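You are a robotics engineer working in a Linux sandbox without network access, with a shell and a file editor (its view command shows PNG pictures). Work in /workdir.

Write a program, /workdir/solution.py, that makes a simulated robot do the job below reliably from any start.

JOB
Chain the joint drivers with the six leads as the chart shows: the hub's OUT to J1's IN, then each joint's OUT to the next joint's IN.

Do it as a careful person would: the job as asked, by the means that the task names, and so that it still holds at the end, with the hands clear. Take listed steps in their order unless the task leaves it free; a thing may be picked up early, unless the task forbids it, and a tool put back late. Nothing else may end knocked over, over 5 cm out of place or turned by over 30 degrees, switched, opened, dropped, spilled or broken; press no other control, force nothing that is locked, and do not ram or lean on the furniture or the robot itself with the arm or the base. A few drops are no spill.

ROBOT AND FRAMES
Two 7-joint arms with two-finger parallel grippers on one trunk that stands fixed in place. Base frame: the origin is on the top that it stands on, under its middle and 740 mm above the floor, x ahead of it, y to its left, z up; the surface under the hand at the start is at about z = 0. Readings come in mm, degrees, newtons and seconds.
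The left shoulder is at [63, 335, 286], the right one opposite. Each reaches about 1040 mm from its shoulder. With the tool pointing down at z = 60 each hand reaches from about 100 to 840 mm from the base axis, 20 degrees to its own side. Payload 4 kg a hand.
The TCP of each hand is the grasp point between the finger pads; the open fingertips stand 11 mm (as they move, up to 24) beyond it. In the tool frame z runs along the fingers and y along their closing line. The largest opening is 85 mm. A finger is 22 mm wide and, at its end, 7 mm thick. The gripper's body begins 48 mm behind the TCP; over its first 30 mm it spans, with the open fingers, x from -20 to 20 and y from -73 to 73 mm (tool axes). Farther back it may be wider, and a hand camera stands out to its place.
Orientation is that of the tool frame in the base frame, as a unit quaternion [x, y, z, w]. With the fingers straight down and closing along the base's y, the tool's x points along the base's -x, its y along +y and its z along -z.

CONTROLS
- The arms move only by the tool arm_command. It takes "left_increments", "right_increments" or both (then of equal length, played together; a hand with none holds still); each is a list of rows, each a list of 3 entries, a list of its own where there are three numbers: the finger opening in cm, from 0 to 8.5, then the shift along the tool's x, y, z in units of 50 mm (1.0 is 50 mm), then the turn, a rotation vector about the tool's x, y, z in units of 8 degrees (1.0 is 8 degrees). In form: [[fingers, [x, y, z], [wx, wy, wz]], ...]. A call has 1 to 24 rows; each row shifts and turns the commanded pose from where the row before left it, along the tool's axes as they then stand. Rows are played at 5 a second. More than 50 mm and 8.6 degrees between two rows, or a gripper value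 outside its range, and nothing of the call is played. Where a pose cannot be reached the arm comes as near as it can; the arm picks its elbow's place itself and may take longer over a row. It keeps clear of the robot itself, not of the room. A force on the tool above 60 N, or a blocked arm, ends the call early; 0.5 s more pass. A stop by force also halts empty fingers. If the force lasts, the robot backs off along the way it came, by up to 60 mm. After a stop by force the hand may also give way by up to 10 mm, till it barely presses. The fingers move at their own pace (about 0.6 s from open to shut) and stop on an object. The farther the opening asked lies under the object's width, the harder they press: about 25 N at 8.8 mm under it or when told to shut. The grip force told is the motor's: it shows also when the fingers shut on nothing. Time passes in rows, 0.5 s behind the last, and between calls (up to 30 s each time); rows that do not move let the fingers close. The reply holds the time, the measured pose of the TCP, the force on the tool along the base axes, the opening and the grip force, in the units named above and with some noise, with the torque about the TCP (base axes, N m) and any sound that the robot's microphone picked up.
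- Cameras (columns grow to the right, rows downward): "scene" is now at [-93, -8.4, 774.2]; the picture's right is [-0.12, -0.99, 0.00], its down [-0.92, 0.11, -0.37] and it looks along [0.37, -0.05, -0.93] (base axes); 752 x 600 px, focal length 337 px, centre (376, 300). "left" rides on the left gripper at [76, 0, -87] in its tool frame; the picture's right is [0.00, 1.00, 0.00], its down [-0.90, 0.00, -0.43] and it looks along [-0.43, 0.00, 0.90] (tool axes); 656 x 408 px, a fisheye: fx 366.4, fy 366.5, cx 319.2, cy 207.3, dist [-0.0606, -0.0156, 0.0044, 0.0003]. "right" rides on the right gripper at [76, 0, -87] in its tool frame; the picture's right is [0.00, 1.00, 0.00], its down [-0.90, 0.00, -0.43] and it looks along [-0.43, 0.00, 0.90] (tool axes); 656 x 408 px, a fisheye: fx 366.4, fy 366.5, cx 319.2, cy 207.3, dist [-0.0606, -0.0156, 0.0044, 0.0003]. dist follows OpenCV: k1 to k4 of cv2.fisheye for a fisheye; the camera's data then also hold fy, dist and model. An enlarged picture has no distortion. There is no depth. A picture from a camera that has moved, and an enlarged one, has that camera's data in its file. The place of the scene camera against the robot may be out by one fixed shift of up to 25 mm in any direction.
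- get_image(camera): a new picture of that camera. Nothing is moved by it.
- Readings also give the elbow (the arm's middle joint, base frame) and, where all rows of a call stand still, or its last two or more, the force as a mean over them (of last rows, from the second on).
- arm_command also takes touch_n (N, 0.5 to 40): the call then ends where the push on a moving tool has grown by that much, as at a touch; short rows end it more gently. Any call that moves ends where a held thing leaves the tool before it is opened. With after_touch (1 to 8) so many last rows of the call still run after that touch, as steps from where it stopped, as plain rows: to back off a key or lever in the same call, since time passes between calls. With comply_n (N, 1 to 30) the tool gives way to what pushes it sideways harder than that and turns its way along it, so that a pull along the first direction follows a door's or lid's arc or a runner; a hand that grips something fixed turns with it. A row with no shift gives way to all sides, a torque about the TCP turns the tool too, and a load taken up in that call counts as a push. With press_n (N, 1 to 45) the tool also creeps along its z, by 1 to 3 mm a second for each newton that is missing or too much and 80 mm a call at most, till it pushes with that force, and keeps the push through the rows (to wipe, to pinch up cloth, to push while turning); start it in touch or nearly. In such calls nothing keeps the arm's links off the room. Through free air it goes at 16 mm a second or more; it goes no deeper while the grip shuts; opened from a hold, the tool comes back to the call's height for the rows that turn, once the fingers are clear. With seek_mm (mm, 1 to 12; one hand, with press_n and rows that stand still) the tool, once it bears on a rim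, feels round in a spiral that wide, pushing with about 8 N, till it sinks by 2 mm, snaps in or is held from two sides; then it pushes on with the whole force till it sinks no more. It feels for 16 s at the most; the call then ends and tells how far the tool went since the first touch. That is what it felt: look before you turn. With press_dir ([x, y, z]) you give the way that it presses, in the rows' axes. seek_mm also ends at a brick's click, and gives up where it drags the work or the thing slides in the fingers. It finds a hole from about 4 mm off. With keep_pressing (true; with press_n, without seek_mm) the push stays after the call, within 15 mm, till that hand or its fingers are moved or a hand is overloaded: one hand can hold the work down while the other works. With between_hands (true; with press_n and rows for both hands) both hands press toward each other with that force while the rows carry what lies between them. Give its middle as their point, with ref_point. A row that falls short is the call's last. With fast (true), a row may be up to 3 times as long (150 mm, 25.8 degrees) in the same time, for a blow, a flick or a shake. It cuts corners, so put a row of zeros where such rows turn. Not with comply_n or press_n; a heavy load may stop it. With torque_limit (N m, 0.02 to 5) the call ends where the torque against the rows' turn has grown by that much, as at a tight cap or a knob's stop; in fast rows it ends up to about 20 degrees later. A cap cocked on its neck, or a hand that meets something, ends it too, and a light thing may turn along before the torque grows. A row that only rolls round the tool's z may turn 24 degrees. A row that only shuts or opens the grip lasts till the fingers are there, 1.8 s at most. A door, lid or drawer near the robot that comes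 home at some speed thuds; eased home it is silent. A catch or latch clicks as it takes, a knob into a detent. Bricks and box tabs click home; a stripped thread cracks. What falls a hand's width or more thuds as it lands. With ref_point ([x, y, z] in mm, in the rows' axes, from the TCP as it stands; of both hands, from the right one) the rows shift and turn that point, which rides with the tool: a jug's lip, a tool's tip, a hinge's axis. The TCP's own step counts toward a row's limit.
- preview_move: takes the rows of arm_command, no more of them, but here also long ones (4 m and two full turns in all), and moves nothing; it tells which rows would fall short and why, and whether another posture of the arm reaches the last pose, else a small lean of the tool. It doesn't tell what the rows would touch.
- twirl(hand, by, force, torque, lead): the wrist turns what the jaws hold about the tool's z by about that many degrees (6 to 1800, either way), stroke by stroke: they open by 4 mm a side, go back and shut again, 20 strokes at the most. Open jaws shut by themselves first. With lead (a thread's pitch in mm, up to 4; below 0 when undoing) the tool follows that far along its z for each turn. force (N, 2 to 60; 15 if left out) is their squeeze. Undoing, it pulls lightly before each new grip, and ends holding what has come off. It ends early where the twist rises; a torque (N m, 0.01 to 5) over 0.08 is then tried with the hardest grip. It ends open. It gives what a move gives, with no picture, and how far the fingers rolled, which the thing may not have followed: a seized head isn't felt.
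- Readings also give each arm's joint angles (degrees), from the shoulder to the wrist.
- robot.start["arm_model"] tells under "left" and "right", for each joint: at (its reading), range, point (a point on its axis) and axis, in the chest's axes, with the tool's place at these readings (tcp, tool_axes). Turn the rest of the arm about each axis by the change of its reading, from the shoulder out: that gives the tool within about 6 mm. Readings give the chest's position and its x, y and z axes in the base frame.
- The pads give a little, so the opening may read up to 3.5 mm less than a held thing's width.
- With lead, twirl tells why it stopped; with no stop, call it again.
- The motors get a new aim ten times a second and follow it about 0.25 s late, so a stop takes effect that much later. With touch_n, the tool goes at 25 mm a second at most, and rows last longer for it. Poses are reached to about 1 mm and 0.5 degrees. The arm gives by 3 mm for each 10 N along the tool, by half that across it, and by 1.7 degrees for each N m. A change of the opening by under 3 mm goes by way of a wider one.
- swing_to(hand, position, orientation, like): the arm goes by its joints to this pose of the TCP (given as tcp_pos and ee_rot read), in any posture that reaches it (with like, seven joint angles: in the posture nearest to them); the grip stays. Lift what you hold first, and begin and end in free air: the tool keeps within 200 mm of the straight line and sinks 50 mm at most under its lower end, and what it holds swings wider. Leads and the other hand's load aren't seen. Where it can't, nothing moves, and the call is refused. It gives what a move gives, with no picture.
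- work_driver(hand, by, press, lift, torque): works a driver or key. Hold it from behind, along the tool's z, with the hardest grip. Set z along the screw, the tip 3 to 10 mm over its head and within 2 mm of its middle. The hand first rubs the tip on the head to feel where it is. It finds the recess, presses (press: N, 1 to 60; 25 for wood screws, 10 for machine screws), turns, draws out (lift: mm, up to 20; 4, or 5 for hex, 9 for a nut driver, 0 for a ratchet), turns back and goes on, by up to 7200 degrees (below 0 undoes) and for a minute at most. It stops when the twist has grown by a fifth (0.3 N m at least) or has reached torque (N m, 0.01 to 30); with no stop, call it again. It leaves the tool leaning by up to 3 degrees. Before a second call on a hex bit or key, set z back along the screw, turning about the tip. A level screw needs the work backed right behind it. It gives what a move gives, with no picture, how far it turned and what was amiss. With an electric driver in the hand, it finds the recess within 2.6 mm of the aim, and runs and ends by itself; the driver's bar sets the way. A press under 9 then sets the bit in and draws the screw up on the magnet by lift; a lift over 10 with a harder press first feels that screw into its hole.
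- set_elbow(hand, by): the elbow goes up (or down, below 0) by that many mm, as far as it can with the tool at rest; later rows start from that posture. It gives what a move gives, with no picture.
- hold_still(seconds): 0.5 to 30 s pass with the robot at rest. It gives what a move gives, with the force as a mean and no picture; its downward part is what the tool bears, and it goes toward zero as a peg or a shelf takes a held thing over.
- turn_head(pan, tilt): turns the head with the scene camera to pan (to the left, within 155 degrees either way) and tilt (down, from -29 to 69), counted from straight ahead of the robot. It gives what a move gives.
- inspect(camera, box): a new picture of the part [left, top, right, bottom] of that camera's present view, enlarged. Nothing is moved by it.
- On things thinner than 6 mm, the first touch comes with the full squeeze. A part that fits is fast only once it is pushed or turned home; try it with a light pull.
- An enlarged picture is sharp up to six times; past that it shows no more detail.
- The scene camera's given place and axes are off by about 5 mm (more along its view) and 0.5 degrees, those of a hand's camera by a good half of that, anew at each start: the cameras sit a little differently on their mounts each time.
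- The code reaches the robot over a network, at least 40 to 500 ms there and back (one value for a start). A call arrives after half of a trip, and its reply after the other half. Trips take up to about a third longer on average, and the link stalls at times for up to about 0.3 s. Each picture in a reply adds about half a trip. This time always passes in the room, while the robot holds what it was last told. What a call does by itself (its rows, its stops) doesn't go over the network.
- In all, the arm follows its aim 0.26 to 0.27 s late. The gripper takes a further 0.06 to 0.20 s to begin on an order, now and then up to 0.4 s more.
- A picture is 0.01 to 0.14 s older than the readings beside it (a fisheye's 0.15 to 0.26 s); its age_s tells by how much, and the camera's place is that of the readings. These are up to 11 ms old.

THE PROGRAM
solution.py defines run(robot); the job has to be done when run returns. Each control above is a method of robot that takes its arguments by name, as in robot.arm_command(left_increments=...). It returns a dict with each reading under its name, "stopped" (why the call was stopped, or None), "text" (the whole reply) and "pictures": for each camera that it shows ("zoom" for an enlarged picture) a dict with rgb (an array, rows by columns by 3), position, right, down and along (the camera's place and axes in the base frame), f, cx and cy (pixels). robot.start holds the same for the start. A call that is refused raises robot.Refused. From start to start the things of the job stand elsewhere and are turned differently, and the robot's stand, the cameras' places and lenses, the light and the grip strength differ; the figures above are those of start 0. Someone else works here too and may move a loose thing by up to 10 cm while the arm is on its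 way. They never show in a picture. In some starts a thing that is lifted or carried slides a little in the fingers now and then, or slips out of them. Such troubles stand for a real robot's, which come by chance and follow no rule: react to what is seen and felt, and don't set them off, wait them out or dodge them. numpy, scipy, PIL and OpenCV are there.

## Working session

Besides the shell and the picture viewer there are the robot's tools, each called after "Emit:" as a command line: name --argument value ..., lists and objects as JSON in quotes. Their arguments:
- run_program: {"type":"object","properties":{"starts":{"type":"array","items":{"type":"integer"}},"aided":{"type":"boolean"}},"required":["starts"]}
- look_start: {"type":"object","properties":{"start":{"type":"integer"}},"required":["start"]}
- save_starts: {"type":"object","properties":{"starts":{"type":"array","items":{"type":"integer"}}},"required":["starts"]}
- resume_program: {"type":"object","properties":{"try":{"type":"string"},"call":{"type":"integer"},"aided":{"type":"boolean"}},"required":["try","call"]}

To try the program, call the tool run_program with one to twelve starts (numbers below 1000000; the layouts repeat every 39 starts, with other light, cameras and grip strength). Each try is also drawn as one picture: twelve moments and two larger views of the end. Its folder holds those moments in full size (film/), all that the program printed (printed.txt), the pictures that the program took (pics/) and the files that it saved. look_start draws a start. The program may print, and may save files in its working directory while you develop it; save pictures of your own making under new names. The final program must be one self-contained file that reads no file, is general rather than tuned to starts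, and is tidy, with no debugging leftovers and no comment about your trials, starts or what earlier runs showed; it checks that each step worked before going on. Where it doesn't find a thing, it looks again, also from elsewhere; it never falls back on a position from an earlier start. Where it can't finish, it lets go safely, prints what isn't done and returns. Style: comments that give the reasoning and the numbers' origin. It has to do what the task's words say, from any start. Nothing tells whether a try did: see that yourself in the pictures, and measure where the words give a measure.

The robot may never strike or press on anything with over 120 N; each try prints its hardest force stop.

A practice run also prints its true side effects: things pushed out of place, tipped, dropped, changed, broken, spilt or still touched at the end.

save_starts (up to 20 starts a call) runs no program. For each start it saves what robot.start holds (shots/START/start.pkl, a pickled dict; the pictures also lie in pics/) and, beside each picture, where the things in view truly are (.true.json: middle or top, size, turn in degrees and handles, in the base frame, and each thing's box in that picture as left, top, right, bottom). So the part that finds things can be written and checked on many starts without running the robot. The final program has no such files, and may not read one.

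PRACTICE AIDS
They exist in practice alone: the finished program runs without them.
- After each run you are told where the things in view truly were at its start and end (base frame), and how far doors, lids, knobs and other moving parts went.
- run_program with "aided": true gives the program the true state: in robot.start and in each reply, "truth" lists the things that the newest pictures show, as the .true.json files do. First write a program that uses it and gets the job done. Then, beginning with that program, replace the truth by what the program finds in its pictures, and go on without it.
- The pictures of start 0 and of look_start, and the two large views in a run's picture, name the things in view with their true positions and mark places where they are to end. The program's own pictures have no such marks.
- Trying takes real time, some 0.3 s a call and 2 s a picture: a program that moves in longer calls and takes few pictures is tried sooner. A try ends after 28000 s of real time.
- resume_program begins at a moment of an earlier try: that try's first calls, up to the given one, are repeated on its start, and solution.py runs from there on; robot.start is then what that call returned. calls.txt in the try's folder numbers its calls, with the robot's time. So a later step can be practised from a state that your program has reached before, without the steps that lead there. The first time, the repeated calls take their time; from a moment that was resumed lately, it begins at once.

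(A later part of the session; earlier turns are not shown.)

```bash
cd /workdir && cat src/p4_job.py
```

```text
# ---------------------------------------------------------------------------- the job

# One way to handle a plug. If it isn't direct, the plug is only brought to where it is handier.
Move = namedtuple("Move", "cost arm plug handle socket grip direct")


class Job:
    # Loose plugs travel with their axis this high: over the seated ones and their cables.
    CARRY_Z = 72.0
    # From this height a whole lead, 370 mm long when it hangs, clears them too.
    FETCH_Z = 410.0
    # A lead that lies this far from its link would drag its other plug through them.
    FAR = 280.0

    def __init__(self, robot):
        self.robot, self.readings = robot, robot.start
        self.arms = [Arm(self, "right"), Arm(self, "left")]
        self.arm = None         # the arm at work; the other one is parked
        self.row = None
        self.loose = {colour: [] for colour in LEADS}   # the loose plugs as last seen
        self.seated = {}        # socket: colour of the plug that is home in it
        self.leads = {}         # link: colour of its lead
        self.tried = []         # the moves so far, so that one which changed nothing isn't repeated
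        self.laid = []          # likewise the spots on which plugs were laid down
        self.pushes = {}        # socket: the arms and grips that suit it
        self.rolls = 0          # how often a plug was found on its side
        self.sounds = []

    def call(self, control, **arguments):
        self.readings = getattr(self.robot, control)(**arguments)
        self.sounds += [line for line in self.readings["text"].splitlines() if line.startswith("heard")]
        return self.readings

    def heard(self, sound):
        """Whether that sound has come since it was last asked for."""
        count = len(self.sounds)
        self.sounds = [line for line in self.sounds if sound not in line]
        return len(self.sounds) < count

    def enlarge(self, camera, picture, points, margin):
        """An enlarged picture of the part of this one that holds the points."""
        pixels, size = picture.pixel(points), picture.rgb.shape[1::-1]
        low = np.clip(pixels.min(0) - margin, 0, np.subtract(size, 40))
        high = np.clip(pixels.max(0) + margin, low + 40, size)
        reply = self.robot.inspect(camera=camera, box=[int(v) for v in (*low, *high)])
        return Picture(reply["pictures"]["zoom"], picture.eye - picture.data["position"])

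    def use(self, arm):
        """Bring this arm in, after parking the other."""
        if arm is self.arm:
            return
        if self.arm is not None and not self.arm.park():
            raise GaveUp(f"the {self.arm.hand} arm can't get out of the way")
        self.arm = arm
        if not arm.unpark():
            raise GaveUp(f"the {arm.hand} arm can't get to the bench")
        for y in (0, -60, 60):
            if arm.camera_error is None:
                arm.go(Pose((200, y, 240), 0, 0))
                arm.calibrate()

    def look_from(self, pose):
        """A picture from this pose over the bench, or from as near to it as the hand gets."""
        # Each arm works best across the trunk.
        if self.arm is None or pose.point[1] * self.arm.side > 200:
            self.use(self.arms[0] if pose.point[1] > 0 else self.arms[1])
        arm, middle = self.arm, np.array([240, -100 * self.arm.side, pose.point[2] + 20])
        arm.rise(110)
        arm.opening = 85.0
        for share in np.linspace(0, 1, 9):
            view = shifted(pose, share * (middle - pose.point))
            way = arm.route(view) if arm.may_reach(view, 12) else None
            if way is not None:
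                break
        else:
            arm.rise(300)
            arm.unpark()
            way = []
        arm.go(*way, view)
        return arm.picture()

    def look_down(self, x, y, height, pitch=15):
        """A picture with the camera over this point. Leant by 15 degrees it looks nearly straight down."""
        pose = Pose(np.array([max(x, 90), y, height]), 0, pitch)
        return self.look_from(shifted(pose, tool_axes(pose) @ [-76, 0, 87]))

    def look_at_row(self, aside, height=150):
        """Over the boxes' fronts the sockets show in the middle of the picture, clear of the fingers."""
        return self.look_from(Pose(self.row.point(-10, aside, height), self.row.yaw, 0))

    # ------------------------------------------------------------------ finding things

    def read_labels(self):
        """The rough row and the scene picture that it was read from."""
        for head in (None, (0, 62), (-20, 55), (20, 55)):
            if head:
                self.call("turn_head", pan=head[0], tilt=head[1])
            whole = Picture(self.robot.get_image(camera="scene")["pictures"]["scene"])
            scene = self.enlarge("scene", whole, [(x, y, 0) for x in (0, 400) for y in (-480, 380)], 5)
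            rough = read_row(scene) or read_row(whole)
            if rough:
                return rough, scene
        raise GaveUp("the labels of the boxes can't be read")

    def measure_row(self):
        """Measure the free sockets with a hand's camera."""
        self.use(self.arm or self.arms[0])
        sightings = []
        for height in (150, 190):
            for across in (-110, 30, 170):
                picture = self.look_at_row(-across * self.arm.side - self.row.middle[1], height)
                sightings += [item for item in find_sockets(picture, self.row).items() if item[0] not in self.seated]
            row = fit_row(self.row, sightings)
            if row:
                return row
        return None

    def find_things(self):
        self.row, scene = self.read_labels()
        row = self.measure_row()
        if row is None:
            raise GaveUp("the sockets can't be made out")
        # The row also shows how far the scene camera is out, so its picture gives the leads' places.
        scene.eye, self.row = scene.eye + row.middle - self.row.middle, row
        finder = self.finder(scene, (90, -50), (380, 1000))
        for colour in LEADS:
            self.loose[colour] = finder.find(colour, 1.0)[:2]
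            if not self.loose[colour]:
                self.locate(colour)

    def finder(self, picture, middle, size, step=1.0):
        """A PlugFinder for the bench, blind to the boxes, the seated plugs and the robot itself."""
        plan = Plan(picture, (*middle, LYING_Z), size, step)
        plan.hide([self.row.point(x, y, z) for x in (0, 65) for y in (-320, 320) for z in (0, BOX_TOP)])
        for socket in self.seated:
            plan.hide(on_plug(self.row.seated(socket), corners((-30, 0, 9, 9, 7, 7))))
        ring = FOOT_RADIUS * np.array([turn("z", angle)[:, 0] for angle in range(0, 360, 30)])
        for foot in FEET:
            plan.hide(np.vstack([foot + ring, foot + ring + (0, 0, 30)]))
        if picture.eye[2] > BRACKET[1][2] + 30:
            plan.hide([(x, y, z) for x, _, _ in BRACKET for _, y, _ in BRACKET for _, _, z in BRACKET])
        if picture.eye[2] < 600:
            for outline in self.arm.finger_outlines():
                plan.hide(outline)
        return PlugFinder(plan, wood_tint(picture, self.row))

    def locate(self, colour):
        """A lead's loose plugs and the view that shows them; it looks further till it has them."""
        face, wanted = self.row.middle[0], 2 - list(self.seated.values()).count(colour)
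        # A lead that hasn't been seen yet is most likely hidden by the mast.
        expected = np.mean([p.y for p in self.loose[colour]] or 0.0)
        sweep = sorted(range(-300, 301, 150), key=lambda y: abs(y - expected))
        # Upright, the camera sees to the foot of the boxes; leant by 35 degrees it looks back past the mast.
        views = ([(face - 105, expected, 15), (face - 80, expected - 60, 0), (150, expected + 60, 35)]
                 + [(x, y, pitch) for x, pitch in ((face - 105, 15), (150, 35), (face - 80, 0)) for y in sweep])
        best = [], None
        for count, (x, y, pitch) in enumerate(views):
            finder = self.finder(self.look_down(x, y, 320, pitch), (110, y), (380, 600))
            best = max(best, (finder.find(colour)[:wanted], finder), key=lambda found: len(found[0]))
            if len(best[0]) == wanted or best[0] and count >= 2:
                self.loose[colour] = best[0]
                return best
        raise GaveUp(f"no loose {colour} plug can be found")

    def look_closely(self, plug):
        """The plug seen from straight above, where hanging cables show in their true places, or None."""
        x, y, _ = on_plug(plug, [-25, 0, 0])
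        finder = self.finder(self.look_down(x, y, 240), (x - 20, y), (240, 300), 0.7)
        near = [p for p in finder.find(plug.colour, 0.25) if gap(p, plug) < 20]
        return self.clutter(finder, min(near, key=lambda p: gap(p, plug))) if near else None

    def clutter(self, finder, plug):
        # A lead that is plugged in keeps within 70 mm of its two sockets, left and right.
        spans = {colour: self.span(link) + (-70, 70)
                 for link, colour in self.leads.items() if any(socket in self.seated for socket in link)}
        return Clutter(finder, plug, spans)

    def span(self, link):
        return np.sort([self.row.seated(socket).y for socket in link])

    def buried(self, plug, link):
        """Under how many of the links before this one a plug lies; one just beside it counts in part."""
        # A lead that is plugged in reaches about 150 mm out from the boxes.
        near = np.clip((self.row.local(place(plug))[0] + 190) / 40, 0, 1)
        return near * sum(np.clip(min(plug.y - low, high - plug.y) / 50 + 0.7, 0, 1)
                          for low, high in map(self.span, LINKS[:LINKS.index(link)]))

    def travel(self, link, colour):
        return abs(np.mean([p.y for p in self.loose[colour]]) - self.span(link).mean())

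    def choose_lead(self, link):
        """The free lead for this link, such that the leads still to come don't get buried under it.

        That matters more than a short way: a buried lead is hard to grip and ends up woven into the others.
        """
        links = [other for other in LINKS if other not in self.leads]
        colours = [colour for colour in LEADS if colour not in self.leads.values()]

        def cost(other, colour):
            way = self.travel(other, colour) / self.FAR
            buried = np.mean([self.buried(plug, other) for plug in self.loose[colour]])
            # For the last link the bench is free, so a far lead can be lifted out and brought over whole.
            return 0.2 + buried / 2 if way > 1 and other == LINKS[-1] else 2 * way ** 4 + buried

        _, choice = linear_sum_assignment([[cost(other, colour) for colour in colours] for other in links])
        return colours[choice[links.index(link)]]

    def proud(self, picture, socket, colour):
        """How far the plug in this socket stands out from home, or None if there is none."""
        home = self.row.seated(socket, colour)
        plan = Plan(picture, body_middle(home), (90, 60), 0.5, home.heading)
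        return PlugFinder(plan, wood_tint(picture, self.row)).proud(home)

    # ------------------------------------------------------------------ planning a move

    def grips(self, clutter):
        """(cost, handle, grip) for the ways to grip a lying plug."""
        plug, options = clutter.plug, []
        vain = [move for move in self.tried if gap(move.plug, plug) < 10]
        for handle, back in clutter.holds():
            tips = on_plug(handle, [-back, 0, 0])
            # A poor fit means that the plug lies askew or on its twin; then the cable is the safer hold.
            base = 4 + back / 20 if back > REAR else 4 * (back < 8) + 12 * (plug.score < 0.6)
            base += sum(5 * (np.linalg.norm(on_plug(m.handle, [-m.grip.back, 0, 0]) - tips) < 12) for m in vain)
            for pitch, wide in product((0, 10, -10, 15, 22, -20, 30, 40, 50), (True, False)):
                cost = base + clutter.in_the_way(handle, Grip(back, pitch, False, wide))
                for grip in (Grip(back, pitch, False, wide), Grip(back, pitch, True, wide)):
                    again = sum(2 * (m.grip[1:3] == grip[1:3]) + (m.grip.wide == wide) for m in vain)
                    options.append((cost + grip.awkwardness + again, handle, grip))
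        return options

    def approach(self, grip, handle):
        """Poses from above the hanging cables down to the grasp."""
        return [drawn_back(grip.pose(handle), mm) for mm in (60, 30, 0)]

    def gets_at(self, arm, grip, handle, margin=0.0):
        return all(arm.may_reach(pose, margin) and is_clear(pose, self.row, self.seated, grip.opening)
                   for pose in self.approach(grip, handle))

    def carry(self, grip, plug, goal):
        """Poses that lift a held plug, carry it and lower it to the goal."""
        lift = self.CARRY_Z - plug.z
        up = drawn_back(grip.pose(plug), lift) if grip.pitch > 25 else shifted(grip.pose(plug), [0, 0, lift])
        return [up, grip.pose(goal._replace(z=self.CARRY_Z)), grip.pose(goal)]

    def before(self, socket):
        """A plug lined up with the socket, its nose 5 mm short of it."""
        return drawn_out(self.row.seated(socket), 17)

    def inserts(self, arm, grip, socket):
        """Whether this grip suits the push into the socket; the nose jams if it leans."""
        poses = [grip.pose(self.before(socket)), grip.pose(self.row.seated(socket))]
        return grip.on_body and all(arm.may_reach(pose) and is_clear(pose, self.row) for pose in poses)

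    def pairings(self, plugs, link, far):
        """(plug, socket, cost). The lead's left leg goes to the left, so that it doesn't twist into a loop."""
        sockets = sorted((s for s in link if s not in self.seated), key=self.row.aside)
        if len(plugs) < len(sockets):
            sockets = [min(sockets, key=lambda s: abs(self.row.seated(s).y - plugs[0].y))]
        if len(plugs) == 1:
            return [(plugs[0], sockets[0], 0.0)]
        # The legs are compared half way to the bend, since the plugs themselves may lie crossed.
        plugs = sorted(plugs, key=lambda p: drawn_out(p, 85).y)
        # The first plug has to draw away from its twin, or it pushes that one ahead of it and ends up over it.
        spreads = [outward * (self.row.seated(socket).y - twin.y)
                   for twin, socket, outward in zip(plugs[::-1], sockets, (-1, 1))]
        return [(plug, socket, 12.0 * (spread < 0) if far else np.clip(90 - spread, 0, 120) / 2)
                for plug, socket, spread in zip(plugs, sockets, spreads)]

    def plan(self, choices, arms):
        """The cheapest move that the robot can make, and the way to it, given (clutter, socket, cost)."""
        moves = []
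        for clutter, socket, extra in choices:
            for cost, handle, grip in self.grips(clutter):
                for arm in arms:
                    moves.append(Move(cost + extra + 8, arm, clutter.plug, handle, socket, grip, False))
< truncated lines 277-306 >
...ts = [self.row.point(ahead, left, LYING_Z) for ahead in range(-35, -136, -20) for left in range(-320, 321, 16)]
        return [Plug(colour, x, y, z, self.row.yaw + (np.clip((y - anchor.y) / 4, -40, 40) if anchor else 0), 0.0)
                for x, y, z in points]

    # ------------------------------------------------------------------ handling a plug

    def pick(self, move, way):
        """Close the fingers on the plug or its cable. True if they stop on it."""
        arm, grip = move.arm, move.grip
        above, _, grasp = self.approach(grip, move.handle)
        arm.opening = grip.opening
        if not arm.go(*way, above):
            return False
        if not arm.go(grasp, step=5, touch_n=6) and arm.point[2] > grasp.point[2] + 3:
            return False
        arm.fingers(0.0)
        # The body measures 13 by 15 mm and 19.6 across its corners; the cable is 4 mm thick.
        return 1.0 < arm.width < 6.5 if grip.on_cable else 8.0 < arm.width < 20.5

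    def slide_out(self, move, clutter):
        """Slide the held plug over the bench, out from under other leads. Returns the move from there on."""
        _, arm, plug, handle, socket, grip, _ = move
        options = []
        for angle in range(-100, 101, 25):
            for length in (20, 35, 50, 70):
                dx, dy, _ = -length * turn("z", handle.heading + angle)[:, 0]
                spot, goal = (p._replace(x=p.x + dx, y=p.y + dy) for p in (plug, handle))
                if self.gets_at(arm, grip, goal):
                    # Pulled sideways by a long stretch of cable, the plug lags behind.
                    cost = clutter.in_the_way(handle, grip._replace(wide=False), goal) + abs(angle) * grip.back / 2000
                    cost += (clutter.covers(spot, grip.back) / 5 if move.direct
                             else self.handiness(spot, socket) + clutter.crowding(spot))
                    options.append((cost + length / 30, spot, goal._replace(z=LYING_Z + 2)))
        for _, spot, goal in sorted(options)[:6]:
            if arm.allows(grip.pose(goal)):
                arm.go(grip.pose(goal), step=5, touch_n=7)
                return move._replace(plug=spot, handle=goal)
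        return move

    def let_go(self):
        """Open just wide enough to clear the plug and draw back, feeling for a cable on a finger."""
        arm = self.arm
        arm.fingers(max(arm.opening, OPENING))
        goal = drawn_back(arm.pose, 60)
        for _ in range(3):
            if arm.go(goal, step=5, touch_n=5):
                return
            # Giving way to its pull slackens the cable, so that it drops off the opened fingers.
            pull = arm.reading("contact_force") * (1, 1, 0)
            give = 12 * pull / max(np.linalg.norm(pull), 1.0)
            arm.opening = 45.0
            arm.go(shifted(arm.pose, give), step=4, touch_n=7)
            goal = shifted(goal, give)
        arm.go(goal, step=5)

    def insert(self, grip, socket):
        """Push the held plug, which stands before the socket, home. True if it snapped in."""
        arm, before = self.arm, self.before(socket)
        self.heard("snap")
        # The nose jams if it is over 5 degrees askew. A cable that runs over another lead lifts its plug's
        # tail, so nose-down tilts are tried first. The tip of such a nose lay 2 mm low, on the bench;
        # that of one which lay on something was high.
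        for tilt, rise, seek in ((0, 0, None), (9, 2, 4), (0, 0, 8), (18, 2, 4), (-9, -5, 5)):
            pose = shifted(pivoted(grip.pose(before), before, "y", -tilt), [0, 0, rise])
            if tilt and not arm.allows(pose):
                continue
            arm.go(pose, step=4)
            # The nose rubs with about 11 N and latches below 20 N.
            arm.press(turn("z", self.row.yaw)[:, 0], 22, 2.4, **({"seek_mm": seek} if seek else {}))
            if self.heard("snap"):
                return True
            arm.go(pose, step=4)
        return False

    def put_down(self, move, clutter, twin, roll=0):
        """Lay the held plug on a free spot from which one grip takes it on to the socket.

        The twin is the lead's other plug. With a roll, the plug is turned about its length on the way.
        """
        _, arm, plug, handle, socket, grip, _ = move
        link = next(link for link in LINKS if socket in link)
        side = np.sign(self.row.seated(socket).y - self.span(link).mean())

        def cost(spot):
            # Crossing its twin would twist the lead, and crossing other leads may wind it round them.
            crossed = max(0.0, 40 - side * (spot.y - twin.y)) / 5 + clutter.crossed(spot) / 30
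            again = sum(5 * (gap(spot, other) < 25) for other in self.laid if other.colour == plug.colour)
            return self.handiness(spot, socket) + clutter.crowding(spot) + crossed + again + gap(spot, plug) / 60

        # The cable between the boots is about 300 mm long.
        spots = [spot for spot in self.spots(plug.colour, twin if twin.z > 20 else None)
                 if max(gap(spot, plug), gap(spot, twin)) < 220 and self.gets_at(arm, grip, spot)]
        for spot in sorted(spots, key=cost)[:25] + [handle]:
            # A rolled hand's lower finger hangs 10 mm under the plug.
            low = spot._replace(z=LYING_Z + (11 if roll else 1))
            *across, _ = self.carry(grip, handle, low)
            down = [pivoted(grip.pose(p), p, "x", roll) for p in (low._replace(z=self.CARRY_Z), low)]
            if arm.allows(*across, *down) and is_clear(down[-1], self.row, self.seated):
                # Fingers that stand too wide may hold another lead's cable as well.
                arm.go(*across, down[0], **({"step": 5, "touch_n": 7} if roll else {"step": 20}))
                arm.go(down[1], step=5, touch_n=5)
                self.loose[plug.colour] = [spot]
                self.laid.append(spot)
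                return

    def fetch(self, move, link):
        """Lift a whole lead by the held plug, carry it over the others and let it down by its link.

        If the move is direct, the plug itself stays in the air, and the move from there on is returned.
        """
        _, arm, plug, handle, socket, grip, direct = move
        other = link[socket == link[0]]
        # Let down slowly, a lead takes its U again, with the plugs 46 mm apart.
        aside = 46 * np.sign(self.row.aside(other) - self.row.aside(socket))

        def cost(spot):
            total = 0.0
            for end, goal in [(spot._replace(y=spot.y + aside), other)] + [(spot, socket)] * (not direct):
                ahead, left, _ = self.row.local(place(end))
                # Fingers need 50 mm beside a seated plug, and other leads' loops begin 100 mm from the boxes.
                # Beyond the row's ends there may be no bench.
                total += (sum(max(0.0, 50 - abs(left - self.row.aside(s))) for s in self.seated)
                          + max(0.0, -55 - ahead) / 4 + max(0.0, abs(left) - 330)
                          + self.handiness(end, goal) + gap(end, self.before(goal)) / 60)
            return total

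        spots = [spot for spot in self.spots(plug.colour) if gap(spot, self.before(socket)) < 200]
        top = plug._replace(x=200, y=np.clip(plug.y, -170, 170), z=self.FETCH_Z, heading=0)
        lift = [self.carry(grip, handle, top)[0], grip.pose(top)]
        for spot in sorted(spots, key=cost)[:30]:
            # The hanging plug meets the bench first, and must not swing onto the boxes.
            over = [grip.pose(drawn_out(spot, 25)._replace(z=z)) for z in (self.FETCH_Z, 250)]
            low = self.before(socket)._replace(y=spot.y, z=self.CARRY_Z)
            # A plug that is only let go may as well hang its nose, if the arm has to lean more than it did.
            leans = [grip._replace(pitch=grip.pitch + more) for more in (0, 10, 20, 30)]
            endings = [[grip.pose(low)]] if direct else [
                [lean.pose(spot._replace(z=z)) for z in (self.CARRY_Z, LYING_Z + 1)]
                for lean in leans if self.gets_at(arm, lean, spot)]
            for down in endings:
                if not arm.allows(*lift, *over, *down):
                    continue
                if not arm.go(*lift, step=5, touch_n=7):
                    arm.go(lift[0], grip.pose(handle._replace(z=LYING_Z + 3)), step=5, touch_n=7)
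                    return None
                self.loose[plug.colour] = [spot, spot._replace(y=spot.y + aside)]
                arm.go(over[0], step=12)
                arm.play(arm.still(10))
                arm.go(over[1], down[0], step=12)
                if direct:
                    return move._replace(plug=low._replace(colour=plug.colour), handle=low)
                arm.go(down[1], step=5, touch_n=5)
                return None
        return None

    def plug_in(self, link):
        """One attempt to get one more end of this link's lead into its socket."""
        colour = self.leads[link]
        plugs, survey = self.locate(colour)
        far = self.travel(link, colour) > self.FAR and not any(socket in self.seated for socket in link)
        # Only the arm on the link's own side reaches high enough over it to let a whole lead down.
        arms = [arm for arm in self.arms if not far or arm.side * self.span(link).mean() > 0]
        planned, _ = self.plan([(self.clutter(survey, plug), socket, cost)
                                for plug, socket, cost in self.pairings(plugs, link, far)], arms)
        around = self.clutter(survey, planned.plug)
        clutter = self.look_closely(planned.plug)
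        if clutter is None:
            if not any(gap(move.plug, planned.plug) < 5 for move in self.tried):
                self.tried.append(planned)
                return
            # It hasn't been moved, as two surveys agree; the close view just doesn't show it.
            clutter = around
        move, way = self.plan([(clutter, planned.socket, 0.0)], arms)
        self.tried.append(move)
        twins = [plug for plug in plugs if plug is not planned.plug]
        twin = (twins + [self.row.seated(s) for s in link if s != move.socket])[0]
        seated = self.pick(move, way) and self.deliver(move, link, far, twin, clutter, around)
        self.let_go()
        if seated:
            self.seated[move.socket] = colour
            self.check([move.socket])

    def deliver(self, move, link, far, twin, clutter, around):
        """Take the plug that has just been gripped to its socket, or else to a handier place. True if it is in."""
        arm, grip, colour = move.arm, move.grip, move.plug.colour
        upright = not grip.on_body or 13.9 < arm.width < 16.5
        # A cable that lies over the plug would ride along, and a plug on a long stretch of cable would dangle.
        if clutter.covers(move.plug, grip.back) > 15 or grip.back > 50:
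            move = self.slide_out(move, clutter)
            self.loose[colour] = [move.plug]
            if not grip.on_body:
                return False
        if far:
            move = self.fetch(move._replace(direct=move.direct and upright), link)
            if move is None:
                return False
        elif not upright:
            # A lead whose bend stands on edge holds its plugs on their sides. It topples one way or the other.
            self.rolls += 1
            self.put_down(move, around, twin, roll=45 * (-1) ** self.rolls)
            return False
        elif not move.direct:
            self.put_down(move, around, twin)
            return False
        if self.take_to_socket(move):
            return True
        if arm.width > 1.0:
            here = self.before(move.socket)._replace(colour=colour)
            self.put_down(move._replace(plug=here, handle=here), around, self.loose[colour][-1] if far else twin)
        return False

    def take_to_socket(self, move):
        """Carry the held plug to its socket and push it home. True if it snapped in."""
        arm, grip, before = move.arm, move.grip, self.before(move.socket)
        *across, _ = self.carry(grip, move.handle, before)
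        return (arm.go(*across, step=20) and arm.go(grip.pose(before), step=5, touch_n=7)
                and arm.width > 10 and self.insert(grip, move.socket))

    def push_home(self, socket, out):
        """Grip a plug that stands out of its socket by so many mm and press it in."""
        plug = drawn_out(self.row.seated(socket), out)
        for arm in sorted(self.arms, key=lambda a: a is not self.arm):
            for grip in PUSHING_GRIPS:
                if self.inserts(arm, grip, socket):
                    self.use(arm)
                    arm.opening = OPENING
                    if arm.allows(*self.approach(grip, plug)):
                        arm.go(self.approach(grip, plug)[0])
                        arm.go(grip.pose(plug), step=5, touch_n=6)
                        arm.fingers(0.0)
                        arm.press(turn("z", self.row.yaw)[:, 0], 22, 2.0)
                        return self.let_go()
        return None

    def check(self, sockets):
        """Look at these seated plugs; press in one that stands out and strike off one that is gone."""
        picture, middle = None, np.inf
        for socket in sorted(sockets, key=self.row.aside):
            aside, colour = self.row.aside(socket), self.seated[socket]
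            if abs(aside - middle) > 60:
                middle = aside + (50 if len(sockets) > 1 else 0)
                picture = self.look_at_row(middle)
            out = self.proud(picture, socket, colour)
            if out is None or out > 3:
                out = self.proud(self.look_at_row(aside, 130), socket, colour)
            if out is None:
                del self.seated[socket]
            elif out > 3:
                self.push_home(socket, out)

    def open_links(self):
        return [link for link in LINKS if not all(socket in self.seated for socket in link)]

    def work(self):
        for arm in self.arms[::-1]:
            arm.park()
        self.find_things()
        attempts = dict.fromkeys(LINKS, 0)
        while self.open_links():
            link = self.open_links()[0]
            if link not in self.leads:
                self.leads[link] = self.choose_lead(link)
            attempts[link] += 1
            if attempts[link] > 16:
                raise GaveUp(f"the {self.leads[link]} lead won't go in")
            self.plug_in(link)
            # A plug that is pulled out pops.
            if self.heard("pop") or not self.open_links():
                self.check(list(self.seated))


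def run(robot):
    job = Job(robot)
    try:
        job.work()
    except (GaveUp, robot.Refused) as reason:
        print("Stopped:", reason)
    if job.arm is not None:
        job.let_go()
        job.arm.park()
    missing = [" ".join(socket) for link in LINKS for socket in link if socket not in job.seated]
    print("Not plugged: " + ", ".join(missing) if missing else "The chain is complete.")
```

```bash
cd /workdir && sed -n 268,312p src/p4_job.py; cat src/dev.py; cat build.sh ed.py
```

```text
                for plug, socket, spread in zip(plugs, sockets, spreads)]

    def plan(self, choices, arms):
        """The cheapest move that the robot can make, and the way to it, given (clutter, socket, cost)."""
        moves = []
        for clutter, socket, extra in choices:
            for cost, handle, grip in self.grips(clutter):
                for arm in arms:
                    moves.append(Move(cost + extra + 8, arm, clutter.plug, handle, socket, grip, False))
                    if grip.on_body:
                        moves.append(Move(cost + extra, arm, clutter.plug, handle, socket, grip, True))
        while moves:
            move = min(moves, key=lambda m: m.cost + 2.5 * (m.arm is not self.arm))
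            moves.remove(move)
            _, arm, plug, handle, socket, grip, direct = move
            if not self.gets_at(arm, grip, handle) or direct and not self.inserts(arm, grip, socket):
                continue
            self.use(arm)
            path = self.approach(grip, handle)
            if direct:
                path += self.carry(grip, plug, self.before(socket)) + [grip.pose(self.row.seated(socket))]
            way = arm.route(*path)
            if way is not None:
                return move, way
            # Grips that differ only by a few mm along the plug stand or fall together.
            moves = [m for m in moves if (m.arm, m.handle, m.grip[1:3], m.direct) != (arm, handle, grip[1:3], direct)]
        raise GaveUp(f"no hand gets at the {choices[0][0].plug.colour} plug")

    def handiness(self, spot, socket):
        """The cost of taking a plug from this spot to the socket."""
        if socket not in self.pushes:
            self.pushes[socket] = [(arm, grip) for grip in PUSHING_GRIPS for arm in self.arms
                                   if self.inserts(arm, grip, socket)]
        # The margin allows for the plug springing back a little when it is let go.
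        return next((grip.awkwardness for arm, grip in self.pushes[socket] if self.gets_at(arm, grip, spot, 12)), 25)

    def spots(self, colour, anchor=None):
        """Places for a plug in front of the row. If its twin is plugged in, the cable turns it away from that."""
        points = [self.row.point(ahead, left, LYING_Z) for ahead in range(-35, -136, -20) for left in range(-320, 321, 16)]
        return [Plug(colour, x, y, z, self.row.yaw + (np.clip((y - anchor.y) / 4, -40, 40) if anchor else 0), 0.0)
                for x, y, z in points]

    # ------------------------------------------------------------------ handling a plug

    def pick(self, move, way):


# ======================= DEV ONLY =======================
import pickle, time, traceback, builtins
np.set_printoptions(precision=1, suppress=True, linewidth=250)
_LOG = open('dev.log', 'w')
def _log(*a):
    builtins.print(*a, file=_LOG, flush=True)
def print(*a):
    _log('PRINT', *a); builtins.print(*a)
def _f(v):
    if isinstance(v, Plug): return f'{(v.colour or "-")[:3]}({v.x:.1f},{v.y:.1f},{v.z:.0f},h{v.heading:.1f},s{v.score:.2f})'
    if isinstance(v, Pose): return f'P({v.point[0]:.1f},{v.point[1]:.1f},{v.point[2]:.1f},y{v.yaw:.0f},p{v.pitch:.0f})'
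    if isinstance(v, Move): return f'M({v.cost:.1f} {v.arm.hand} {_f(v.plug)} {v.socket} {_f(v.grip)} {v.direct})'
    if isinstance(v, Clutter): return 'C:' + _f(v.plug)
    if isinstance(v, Grip): return 'G'+str(tuple(v))
    if isinstance(v, Arm): return v.hand
    if isinstance(v, (PlugFinder, Picture, Job)): return '_'
    if isinstance(v, Row): return f'Row({v.middle},{v.yaw:.2f})'
    if isinstance(v, (list, tuple)): return '[' + ' '.join(map(_f, v)) + ']'
    if isinstance(v, (float, np.floating)): return f'{v:.1f}'
    return str(v)
class _Robot:
    def __init__(s, r):
        s._r = r; s.start = r.start; s.Refused = r.Refused; s.n = 0; s.t = 0; s.stops = []; s.pops = 0; s.cut = False
    def __getattr__(s, name):
        fn = getattr(s._r, name)
        def call(**kw):
            s.n += 1
            if s.t > DEV_LIMIT and not s.cut:
                s.cut = True; raise GaveUp('dev time limit')
            try: r = fn(**kw)
            except s.Refused as e:
                _log(f'   #{s.n} {name} REFUSED {e}'); raise
            h = kw.get('hand') or ('left' if 'left_increments' in kw else 'right')
            if 't' in r and h + '_tcp_pos' in r:
                s.t = r['t']
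                extra = [l for l in r['text'].split('\n') if not l.startswith(('t:', 'left', 'right', 'chest', 'head'))]
                s.pops += 'pop' in r['text']
                _log(f'   #{s.n} t{r["t"]:.0f} {name[:5]} {h[0]}', {k: v for k, v in kw.items() if k in ('touch_n', 'press_n', 'seek_mm')} or '', np.array(r[h + '_tcp_pos']), 'F', np.array(r[h + '_contact_force']), 'w', r[h + '_grip_width'], 'q', np.round(r[h + '_joint angles']).astype(int), r['stopped'] or '', ' / '.join(extra)[:200])
            elif name == 'preview_move':
                _log(f'   #{s.n} preview {h[0]}', r['text'][:200].replace('\n', ' / '))
            else:
                _log(f'   #{s.n} {name} {kw}')
            return r
        return call
_count = {}
def _trace(cls, name):
    fn = getattr(cls, name)
    def w(*a, **k):
        _log('>', name, *map(_f, a[1:]), k or '')
        r = fn(*a, **k)
        _log('<', name, _f(r))
        _count[name] = _count.get(name, 0) + 1
        return r
    setattr(cls, name, w)
for _n in DEV_TRACE:
    if hasattr(Job, _n): _trace(Job, _n)
_run = run
_init = Job.__init__
def _keep(self, robot):
    global _job
    _job = self; _init(self, robot)
Job.__init__ = _keep
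def run(robot):
    r = _Robot(robot)
    try:
        _run(r)
    except Exception:
        _log(traceback.format_exc()); builtins.print(traceback.format_exc()[-600:])
    try:
        _log('ROW', _f(_job.row), [a.camera_error for a in _job.arms])
        z = robot.inspect(camera='scene', box=[200, 190, 560, 450])['pictures']['zoom']['rgb']
        cv2.imwrite('end.png', np.asarray(z)[:, :, ::-1])
    except Exception:
        _log(traceback.format_exc())
    builtins.print('seated', len(_job.seated), 'pops', r.pops, 't', int(r.t), *[f'{k}:{v}' for k, v in _count.items() if k in ('plug_in', 'insert', 'put_down', 'slide_out', 'push_home', 'fetch')], 'tried', len(_job.tried))
#!/bin/bash
cd /workdir
cat src/p1_head.py src/p2_see.py src/p3_arm.py src/p4_job.py > main.py
if [ "$1" = final ]; then cp main.py solution.py; else
(cat main.py; echo; echo "DEV_TRACE='plug_in locate plan pick insert put_down proud push_home measure_row slide_out look_closely fetch'.split(); DEV_LIMIT=${LIMIT:-850}"; cat src/dev.py; [ -n "$1" ] && cat $1) > solution.py; fi
python3 -c "compile(open('solution.py').read(),'s','exec')"
A='src/p3_arm.py'; J='src/p4_job.py'; S='src/p2_see.py'; H='src/p1_head.py'; D='src/dev.py'
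def sub(path, old, new):
    s=open(path).read()
    assert s.count(old)==1, (path, s.count(old), old[:60])
    open(path,'w').write(s.replace(old,new))
def method(path, name, new):
    """replace a whole method/function by name"""
    import re
    s=open(path).read()
    m=re.search(r'^( *)def '+name+r'\(.*?(?=^\s*\n(?:\1| {0,4})(?:def |class |@|# -)|\Z)', s, re.S|re.M)
    assert m, name
    open(path,'w').write(s[:m.start()]+new.strip('\n')+'\n'+s[m.end():])
```

```bash
cd /workdir && cat src/p2_see.py
```

```text
# ---------------------------------------------------------------------------- seeing

class Picture:
    """One picture with its camera; shift corrects the camera's given place."""

    def __init__(self, data, shift=(0.0, 0.0, 0.0)):
        self.data = data
        self.rgb = np.asarray(data["rgb"])
        self.eye = np.asarray(data["position"], float) + shift
        self.axes = np.array([data["right"], data["down"], data["along"]], float)

    def pixel(self, points):
        d = self.data
        x, y, z = np.moveaxis((np.asarray(points, float) - self.eye) @ self.axes.T, -1, 0)
        if d.get("dist") is None:
            scale = 1.0 / np.maximum(z, 1e-6)
        else:
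            radius = np.maximum(np.hypot(x, y), 1e-9)
            angle = np.minimum(np.arctan2(radius, z), 1.3)
            scale = angle * np.polyval([*d["dist"][::-1], 1.0], angle ** 2) / radius
        return np.stack([d["cx"] + d["f"] * x * scale,
                         d["cy"] + (d.get("fy") or d["f"]) * y * scale], -1)

    def sample(self, points):
        """The colours at a grid of points, and which of the points the picture shows."""
        uv = self.pixel(points).astype(np.float32)
        rgb = cv2.remap(self.rgb, uv[..., 0], uv[..., 1], cv2.INTER_LINEAR)
        height, width = self.rgb.shape[:2]
        seen = (uv >= 1).all(-1) & (uv[..., 0] < width - 2) & (uv[..., 1] < height - 2)
        return rgb.astype(np.float32), seen & rgb.any(-1)


class Plan:
    """A picture redrawn from straight above on a level plane: ahead is up, left is left."""

    def __init__(self, picture, middle, size, step, yaw=0.0):
        self.eye, self.step = picture.eye, step
        self.ahead, self.left = turn("z", yaw).T[:2]
        self.corner = np.asarray(middle, float) + (size[0] * self.ahead + size[1] * self.left) / 2
        rows, columns = np.mgrid[:int(size[0] / step) + 1, :int(size[1] / step) + 1]
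        self.points = self.point(columns, rows)
        self.rgb, self.seen = picture.sample(self.points)

    def point(self, column, row):
        return self.corner - self.step * (np.multiply.outer(row, self.ahead)
                                          + np.multiply.outer(column, self.left))

    def cell(self, points):
        """Where points at any height show in the plan, as (column, row)."""
        rays = np.asarray(points, float) - self.eye
        on_plane = self.eye + rays * ((self.corner[2] - self.eye[2]) / rays[..., 2:])
        return (self.corner - on_plane) @ np.array([self.left, self.ahead]).T / self.step

    def hide(self, points):
        """Leave out what lies within the outline of these points."""
        mask = np.zeros(self.seen.shape, np.uint8)
        cv2.fillConvexPoly(mask, cv2.convexHull(self.cell(points).round().astype(np.int32)), 1)
        self.seen &= mask == 0


def tint(rgb):
    """Two colour ratios and the brightness, as logarithms; the 6 calms the grain in the dark."""
    log = np.log(rgb + 6.0)
    return np.stack([log[..., 0] - log[..., 1], log[..., 2] - log[..., 1], log.mean(-1)], -1)


def wood_tint(picture, row):
    """The tint of the bench, which fills most of the strip in front of the boxes."""
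    plan = Plan(picture, row.point(-120.0, 0.0, 0.0), (200, 700), 3.0, row.yaw)
    values = tint(plan.rgb[plan.seen])
    brownish = (values[:, 0] > 0.05) & (values[:, 0] < 0.4) & (values[:, 1] < -0.08)
    return np.median(values[brownish] if brownish.sum() > 50 else values, axis=0)


def colour_shares(rgb, seen, wood):
    """For each colour, how surely each sample shows it (0 to 1)."""
    values = (tint(rgb) - wood).astype(np.float32)
    distances = []
    for pale, deep in np.array(list(COLOURS.values()), np.float32):
        offset, span = values[..., :2] - pale, deep - pale
        along = np.clip(offset @ span / (span @ span), 0, 1)
        distances.append(((offset - along[..., None] * span) ** 2).sum(-1))
    weights = np.exp((np.min(distances, axis=0) - distances) / (2 * 0.07 ** 2))
    shares = dict(zip(COLOURS, weights / weights.sum(0) * seen))
    # The fingers, the mast and the hub are as colourless as the white lead, but far darker.
    shares["white"] = shares["white"] * np.clip((values[..., 2] + 0.7) / 0.3, 0, 1)
    return shares


class Row:
    """The row of boxes: the middle of its front on the bench, its yaw, its labels from the left."""

    def __init__(self, middle, yaw, labels):
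        self.middle, self.yaw, self.labels = np.array([*middle[:2], 0.0]), yaw, labels

    def point(self, ahead, left, z):
        return self.middle + turn("z", self.yaw) @ [ahead, left, z]

    def local(self, point):
        return (np.asarray(point) - self.middle) @ turn("z", self.yaw)

    def aside(self, socket):
        box, port = socket
        offset = 0.0 if box == "HUB" else SOCKET_ASIDE if port == "IN" else -SOCKET_ASIDE
        return (3 - self.labels.index(box)) * BOX_PITCH + offset

    def seated(self, socket, colour=None):
        """A plug as it sits when it is home in this socket."""
        return Plug(colour, *self.point(0.0, self.aside(socket), SOCKET_Z), self.yaw, 1.0)


def label_templates():
    lines = [line.split() for line in FONT.strip().splitlines()]
    hub, letter, *digits = [np.array([[c == "#" for c in line] for line in glyph], np.float32)
                            for glyph in zip(*lines)]
    # The hub's print is light on dark, the drivers' is dark on orange.
    images = [hub] + [1 - np.hstack([letter, digit]) for digit in digits]
    templates = []
    for image in images:
        margin = 30 - image.shape[1]
        image = np.pad(np.kron(image, np.ones((2, 2), np.float32)), ((1, 1), (margin, margin)),
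                       constant_values=float(image is not hub))
        templates.append(cv2.GaussianBlur(image, (0, 0), 1.0))
    return templates


def read_row(picture):
    """Find the seven labels in a scene picture. Returns a rough Row, or None."""
    templates = label_templates()
    for yaw in (0, 8, -8, 16, -16, 24, -24):
        plan = Plan(picture, (320.0, -50.0, BOX_TOP), (400, 1100), 1.0, yaw)
        red = plan.rgb[..., 0] * plan.seen
        matches = np.array([cv2.matchTemplate(red, t, cv2.TM_CCOEFF_NORMED) for t in templates])
        best, spots, scores = matches.max(0), [], []
        for _ in BOXES:
            r, c = np.unravel_index(best.argmax(), best.shape)
            spots.append(plan.point(c + 29.5, r + 16.5))
            scores.append(matches[:, max(r - 3, 0):r + 4, max(c - 5, 0):c + 6].max((1, 2)))
            best[max(r - 30, 0):r + 31, max(c - 55, 0):c + 56] = -1
        order = np.argsort(-np.array(spots) @ plan.left)
        spots, scores = np.array(spots)[order], np.array(scores)[order]
        # Each label occurs once, which settles look-alikes such as 5 and 6.
        slots, names = linear_sum_assignment(-scores)
        stride, middle = np.polyfit(3 - np.arange(7), spots, 1)
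        astray = spots - middle - np.outer(3 - np.arange(7), stride)
        if (scores[slots, names].min() > 0.6 and np.abs(astray).max() < 6
                and abs(np.linalg.norm(stride) - BOX_PITCH) < 6):
            yaw = np.degrees(np.arctan2(-stride[0], stride[1]))
            return Row(middle - LABEL_BEHIND_FACE * turn("z", yaw)[:, 0], yaw,
                       [BOXES[n] for n in names])
    return None


def mount_error(picture, tcp, axes):
    """How far a hand camera really is from its given place, in tool axes, or None.

    The shut fingers show as two grey strips with a dark seam 2 mm wide between them.
    The seam's end is a known point of the tool, so what it seems to be off is the camera's.
    """
    y, z = np.meshgrid(np.arange(-16, 16, 0.1), SEAM_END + np.arange(-28, 20, 0.1))
    rgb, _ = picture.sample(tcp + np.stack([np.full_like(y, PAD_HALF), y, z], -1) @ axes.T)
    light = tint(rgb)[..., 2]
    strip = cv2.blur(light, (41, 1))
    contrast = np.minimum(np.roll(strip, 31, 1), np.roll(strip, -31, 1)) - cv2.blur(light, (19, 1))
    column = 55 + contrast[:200, 55:-55].mean(0).argmax()
    level = np.median(contrast[:200, column])
    if level < 0.2:
        return None
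    end = np.cumsum(np.clip(contrast[:, column], 0, level) - level / 2).argmax()
    error = np.array([0.0, -y[0, column], SEAM_END - z[end, 0]])
    # One point tells nothing about a shift along the line of sight.
    sight = np.array([PAD_HALF, 0.0, SEAM_END]) - (picture.eye - tcp) @ axes
    return error - sight * (error @ sight) / (sight @ sight)


def find_sockets(picture, row):
    """The drivers' sockets in a picture taken from above the row, as {socket: place}.

    They show as dark rectangles on orange. The whole pattern is first slid over the
    picture, since the rough row may be 35 mm out; then each rectangle is centred.
    """
    here = row.local(picture.eye)
    plan = Plan(picture, row.point(0.0, here[1], SOCKET_Z), (120, 340), 0.25, row.yaw)
    light = np.log(plan.rgb[..., 0] + 6.0)
    slope = -here[0] / (here[2] - SOCKET_Z)
    size = (np.array([SOCKET_SIZE[0], SOCKET_SIZE[1] * slope]) / plan.step).astype(int) | 1
    inside = cv2.blur(light, tuple(size))
    sides = [np.roll(cv2.blur(light, box), sign * shift, axis) for sign in (-1, 1)
             for box, shift, axis in (((9, size[1]), size[0] // 2 + 8, 1), ((size[0], 5), size[1] // 2 + 5, 0))]
    darker = np.clip(np.min(sides, axis=0) - inside, 0, 1.5) * plan.seen
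    sockets = [(box, port) for box in BOXES[1:] for port in ("IN", "OUT")
               if abs(row.aside((box, port)) - here[1]) < 120]
    if len(sockets) < 2:
        return {}
    cells = [plan.cell(place(row.seated(s))).round().astype(int) for s in sockets]
    reach, wide = int(40 / plan.step), cv2.dilate(darker, np.ones((9, 9)))
    votes = sum(wide[r - reach:r + reach + 1, c - reach:c + reach + 1] for c, r in cells)
    slide = np.array(np.unravel_index(votes.argmax(), votes.shape))[::-1] - reach
    found = {}
    for socket, (c, r) in zip(sockets, cells + slide):
        patch = darker[r - 14:r + 15, c - 14:c + 15]
        if patch.max() > 0.3:
            rows, columns = np.nonzero(patch > 0.85 * patch.max())
            found[socket] = plan.point(c - 14 + columns.mean(), r - 14 + rows.mean())
    return found


def fit_row(row, sightings):
    """The row laid through (socket, place) pairs, or None if they are too few or disagree."""
    for _ in range(3):
        if len(sightings) < 4:
            return None
        asides = np.array([row.aside(socket) for socket, _ in sightings])
        places = np.array([point[:2] for _, point in sightings])
        stride = np.polyfit(asides, places, 1)[0]
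        stride /= np.linalg.norm(stride)
        middles = places - np.outer(asides, stride)
        astray = np.linalg.norm(middles - np.median(middles, axis=0), axis=1)
        if astray.max() < 2.5:
            return Row(middles.mean(0), np.degrees(np.arctan2(-stride[0], stride[1])), row.labels)
        sightings = [s for s, miss in zip(sightings, astray) if miss < astray.max()]
    return None


def corners(part):
    rear, front, rear_w, front_w, rear_h, front_h = part
    return np.array([(x, side * w, up * h) for x, w, h in ((rear, rear_w, rear_h), (front, front_w, front_h))
                     for side in (-1, 1) for up in (-1, 1)])


def on_plug(plug, points):
    """Points given in the plug's axes, in the base frame."""
    c, s = np.cos(np.radians(plug.heading)), np.sin(np.radians(plug.heading))
    return np.asarray(points, float) @ [[c, s, 0], [-s, c, 0], [0, 0, 1]] + place(plug)


def drawn_out(plug, mm):
    x, y, _ = on_plug(plug, [-mm, 0.0, 0.0])
    return plug._replace(x=x, y=y)


def body_middle(plug):
    return on_plug(plug, [-12.0, 0.0, 0.0])


def gap(plug, other):
    return float(np.linalg.norm((body_middle(plug) - body_middle(other))[:2]))


class PlugFinder:
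    """Lays the outline of a plug, as the camera would see it, over the colours of a plan."""

    PARTS = np.array([corners(part) for part in (NOSE, BODY, BOOT, TAIL)])
    HALO = corners((-24.0, 4.0, 12.5, 12.5, 6.5, 6.5))

    def __init__(self, plan, wood):
        self.plan = plan
        self.shares = colour_shares(plan.rgb, plan.seen, wood)

    def outline(self, plug, shapes):
        """Masks of the shapes in a window round the plug, and that window."""
        cells = self.plan.cell(on_plug(plug, shapes))
        limit = self.plan.seen.shape[::-1]
        low = np.clip(np.floor(cells.min((0, 1))).astype(int) - 1, 0, np.subtract(limit, 1))
        high = np.clip(np.ceil(cells.max((0, 1))).astype(int) + 2, low + 1, limit)
        masks = []
        for shape in cells:
            # Drawn three times as fine and shrunk, so that the fit moves by less than a cell.
            fine = np.zeros(3 * (high - low)[::-1], np.uint8)
            hull = cv2.convexHull(np.round((shape - low) * 48 + 16).astype(np.int32))
            cv2.fillConvexPoly(fine, hull, 255, shift=4)
            masks.append(cv2.resize(fine, tuple(high - low), interpolation=cv2.INTER_AREA)
                         .astype(np.float32) / 255)
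        return masks, np.s_[low[1]:high[1], low[0]:high[0]]

    def evidence(self, plug):
        """Square mm that speak for this pose: lead colour on the body, bare metal on the nose."""
        (nose, *rest), window = self.outline(plug, self.PARTS)
        coloured = np.max(rest, axis=0)
        own, wood, metal = (self.shares[name][window] for name in (plug.colour, "wood", "white"))
        nose_fit = metal - wood - (own if plug.colour != "white" else 0)
        total = (coloured * (own - wood)).sum() + 0.7 * (nose * (1 - coloured) * nose_fit).sum()
        return total * self.plan.step ** 2

    def refine(self, plug, finest):
        """Nudge the plug forward, sideways and round its middle while the evidence grows."""
        best, stride = self.evidence(plug), 2.0
        while stride >= finest:
            moved = False
            for forward, left, swing in ((1, 0, 0), (0, 1, 0), (0, 0, 1)):
                for size in (stride, -stride):
                    # 3 degrees round the body's middle, 12 mm back, are 0.63 mm at the origin.
                    x, y, _ = on_plug(plug, [forward * size, (left + 0.63 * swing) * size, 0])
                    trial = plug._replace(x=x, y=y, heading=wrap(plug.heading + 3 * swing * size))
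                    value = self.evidence(trial)
                    if value > best:
                        plug, best, moved = trial, value, True
                        break
            if not moved:
                stride /= 2
        return plug

    def rate(self, plug):
        """The plug with its score: 1 if its colour fills body and boot and the bench surrounds it."""
        (nose, body, boot, _, halo), window = self.outline(plug, np.vstack([self.PARTS, [self.HALO]]))
        own, wood = self.shares[plug.colour][window], self.shares["wood"][window]
        others = sum(self.shares[name][window] for name in LEADS if name != plug.colour)

        def mean(mask, values):
            return (mask * values).sum() / max(mask.sum(), 1.0)

        # A cable across the body hides a quarter of it at most, so most of it has to show the colour.
        rim = halo * (1 - np.max([nose, body, boot], axis=0))
        return plug._replace(score=float(
            mean(body, own) * (1 + mean(body, others)) - mean(rim, 1 - wood - others)
            - 0.25 * mean(nose * (1 - body), wood) - 0.3 * mean(boot * (1 - body), 1 - own - others)))

    def find(self, colour, finest=0.5):
        """All plugs of this colour that lie on the plan's plane, the surest first."""
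        plan, own = self.plan, self.shares[colour]
        # A body fills a 12 mm square, which no cable does, but not a 40 mm one.
        small, large = (cv2.blur(own, (int(mm / plan.step) | 1,) * 2) for mm in (12, 40))
        thick = np.where(large < 0.62, small, 0)
        found = []
        for _ in range(10):
            r, c = np.unravel_index(thick.argmax(), thick.shape)
            if thick[r, c] < 0.55:
                break
            cv2.circle(thick, (int(c), int(r)), int(14 / plan.step), 0, -1)
            guesses = [Plug(colour, *(plan.point(c, r) + ahead * turn("z", heading)[:, 0]), heading, 0.0)
                       for heading in range(-180, 180, 20) for ahead in (6, 12, 18)]
            # The two ends look much alike, above all on the white plug, so both ways round are fitted.
            first = max(guesses, key=self.evidence)
            second = max((g for g in guesses if abs(wrap(g.heading - first.heading)) > 120), key=self.evidence)
            found.append(self.rate(max((self.refine(g, finest) for g in (first, second)), key=self.evidence)))
        plugs = []
        for plug in sorted(found, key=lambda p: -p.score):
            if plug.score > 0.45 and all(gap(plug, other) > 14 for other in plugs):
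                plugs.append(plug)
        return plugs

    def proud(self, home):
        """How far a plug stands out from its home in a socket, or None if it isn't there."""
        def fit(mm):
            masks, window = self.outline(drawn_out(home, mm), self.PARTS[1:3])
            mask = np.max(masks, axis=0)
            return (mask * self.shares[home.colour][window]).sum() / mask.sum()

        out = max(np.arange(-3, 14, 0.5), key=fit)
        return float(out) if fit(out) > 0.55 else None

    def follow(self, plug):
        """Follow the cable from a plug's boot. Returns its course, 5 mm to a step, and where it shows."""
        own = self.shares[plug.colour]
        # Where another lead lies over it, it most likely runs on beneath that one.
        either = own + 0.3 * sum(self.shares[name] for name in LEADS if name != plug.colour)
        course, shows, heading = [on_plug(plug, [-30.0, 0.0, 2.0 - LYING_Z])], [False], plug.heading
        bends = np.arange(-40, 41, 4)
        while len(course) < 26:
            ways = -np.array([turn("z", heading + bend)[:, 0] for bend in bends])
            cells = self.plan.cell(course[-1] + np.arange(3, 14)[:, None, None] * ways).astype(np.float32)
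            values = cv2.remap(either, cells[..., 0], cells[..., 1], cv2.INTER_LINEAR).mean(0)
            best = (cv2.blur(values, (1, 5)).ravel() - np.abs(bends) / 400).argmax()
            if values[best] < 0.15:
                break
            heading += bends[best]
            course.append(course[-1] + 5 * ways[best])
            shows.append(values[best] > 0.55)
        return np.array(course), shows


class Clutter:
    """What lies round one plug, apart from that plug and its own stretch of cable.

    The cable of a lead that is plugged in hangs up to 42 mm over the bench. Caught between the
    fingers it hooks on the pads and tears its plug out, so it counts for much more than a loose one.
    """

    def __init__(self, finder, plug, spans):
        self.finder, self.plug, plan = finder, plug, finder.plan
        self.course, self.shows = finder.follow(plug)
        # The plug's outline is taken 2 mm wide all round, for its blurred edge.
        swollen = np.array([corners(np.add(part, (-2, 2, 2, 2, 0, 0))) for part in (NOSE, BODY, BOOT)])
        parts, window = finder.outline(plug, swollen)
        nose, itself = np.zeros((2, *plan.seen.shape), np.uint8)
        nose[window], itself[window] = parts[0] > 0.5, np.max(parts, axis=0) > 0.5
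        cv2.polylines(itself, [plan.cell(self.course).round().astype(np.int32)], False, 1, round(9 / plan.step))

        def wider_than(mm, layer):
            return cv2.morphologyEx(layer.astype(np.uint8), cv2.MORPH_OPEN, np.ones((round(mm / plan.step),) * 2)) > 0

        self.loose, self.hanging = np.zeros((2, *plan.seen.shape), bool)
        for name in LEADS:
            # The nose is as colourless as the white lead.
            shows = (finder.shares[name] > 0.6) & ((itself if name == plug.colour else nose * (name == "white")) == 0)
            # A colour fringe is thinner than a cable's 4 mm, a patch of glare wider than a plug's 15.
            shows = wider_than(2, shows) & ~wider_than(30, shows)
            low, high = spans.get(name, (0, 0))
            hangs = (plan.points[..., 1] > low) & (plan.points[..., 1] < high)
            self.hanging |= shows & hangs
            self.loose |= shows & ~hangs
        self.plugs = wider_than(9, self.loose | self.hanging)

    def holds(self):
        """(handle, back) for each place to grip: the body, the nose, and the cable every 10 mm.

        On the cable, the handle is where the plug would lie if the cable ran straight on from there.
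        """
        holds = [(self.plug, back) for back in (14, 17, 20, REAR, 3, -12)]
        for i in range(3, len(self.course) - 2, 2):
            if all(self.shows[i - 1:i + 1]):
                dx, dy, _ = self.course[i - 2] - self.course[i + 2]
                handle = Plug(self.plug.colour, *self.course[i, :2], LYING_Z, np.degrees(np.arctan2(dy, dx)), 0.0)
                holds.append((drawn_out(handle, -30 - 5 * i), 30 + 5 * i))
        return holds

    def area(self, layer, points):
        """Square mm of a layer that show within the outline of these points."""
        (mask,), window = self.finder.outline(Plug(None, 0.0, 0.0, 0.0, 0.0, 0.0), np.array([points]))
        return float((mask * layer[window]).sum()) * self.finder.plan.step ** 2

    def in_the_way(self, handle, grip, goal=None):
        """The cost of what the fingers meet as they come down for this grip and then slide to the goal."""
        def space(half_width, top):
            lean = np.tan(np.radians(grip.pitch))
            box = [(x - grip.back + lean * z, y, z - LYING_Z)
                   for x in (-13, 13) for y in (-half_width, half_width) for z in (4, top)]
            return np.vstack([on_plug(end, box) for end in (handle, goal or handle)])

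        # On the body the tips pass over loose cables beside it; on the cable they would pinch them.
        inner = grip.opening / 2
        return (min(self.area(self.hanging, space(inner + 5, 42)), 80) / 2.5
                + self.area(self.loose, space(inner + 4 if grip.on_cable else 7, 12)) / 8
                + self.area(self.plugs, space(inner + 9, 12)) / 5)

    def covers(self, plug, back):
        """Square mm of other leads that lie over the plug ahead of fingers that grip this far back."""
        box = [(x, y, z) for x in (max(11 - back, BOOT[0]), 12) for y in (-10, 10) for z in (0, 30)]
        flat = np.multiply(box, (1, 0.6, 0.2))
        return self.area(self.hanging, on_plug(plug, box)) + self.area(self.loose, on_plug(plug, flat))

    def crossed(self, spot):
        """Square mm of hanging cable in a strip from the plug to this spot."""
        return self.area(self.hanging, np.vstack([on_plug(p, corners(BODY)) for p in (self.plug, spot)]))

    def crowding(self, spot):
        """The cost of picking the plug up again from this spot."""
        unseen = self.area(~self.finder.plan.seen, on_plug(spot, corners((-34, 12, 12, 12, 0, 0))))
        near = self.area(self.loose | self.hanging, on_plug(spot, corners((-40, 14, 26, 26, 0, 0))))
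        return self.in_the_way(spot, Grip(17, 0, False)) + self.covers(spot, 17) / 10 + near / 100 + unseen / 200
```

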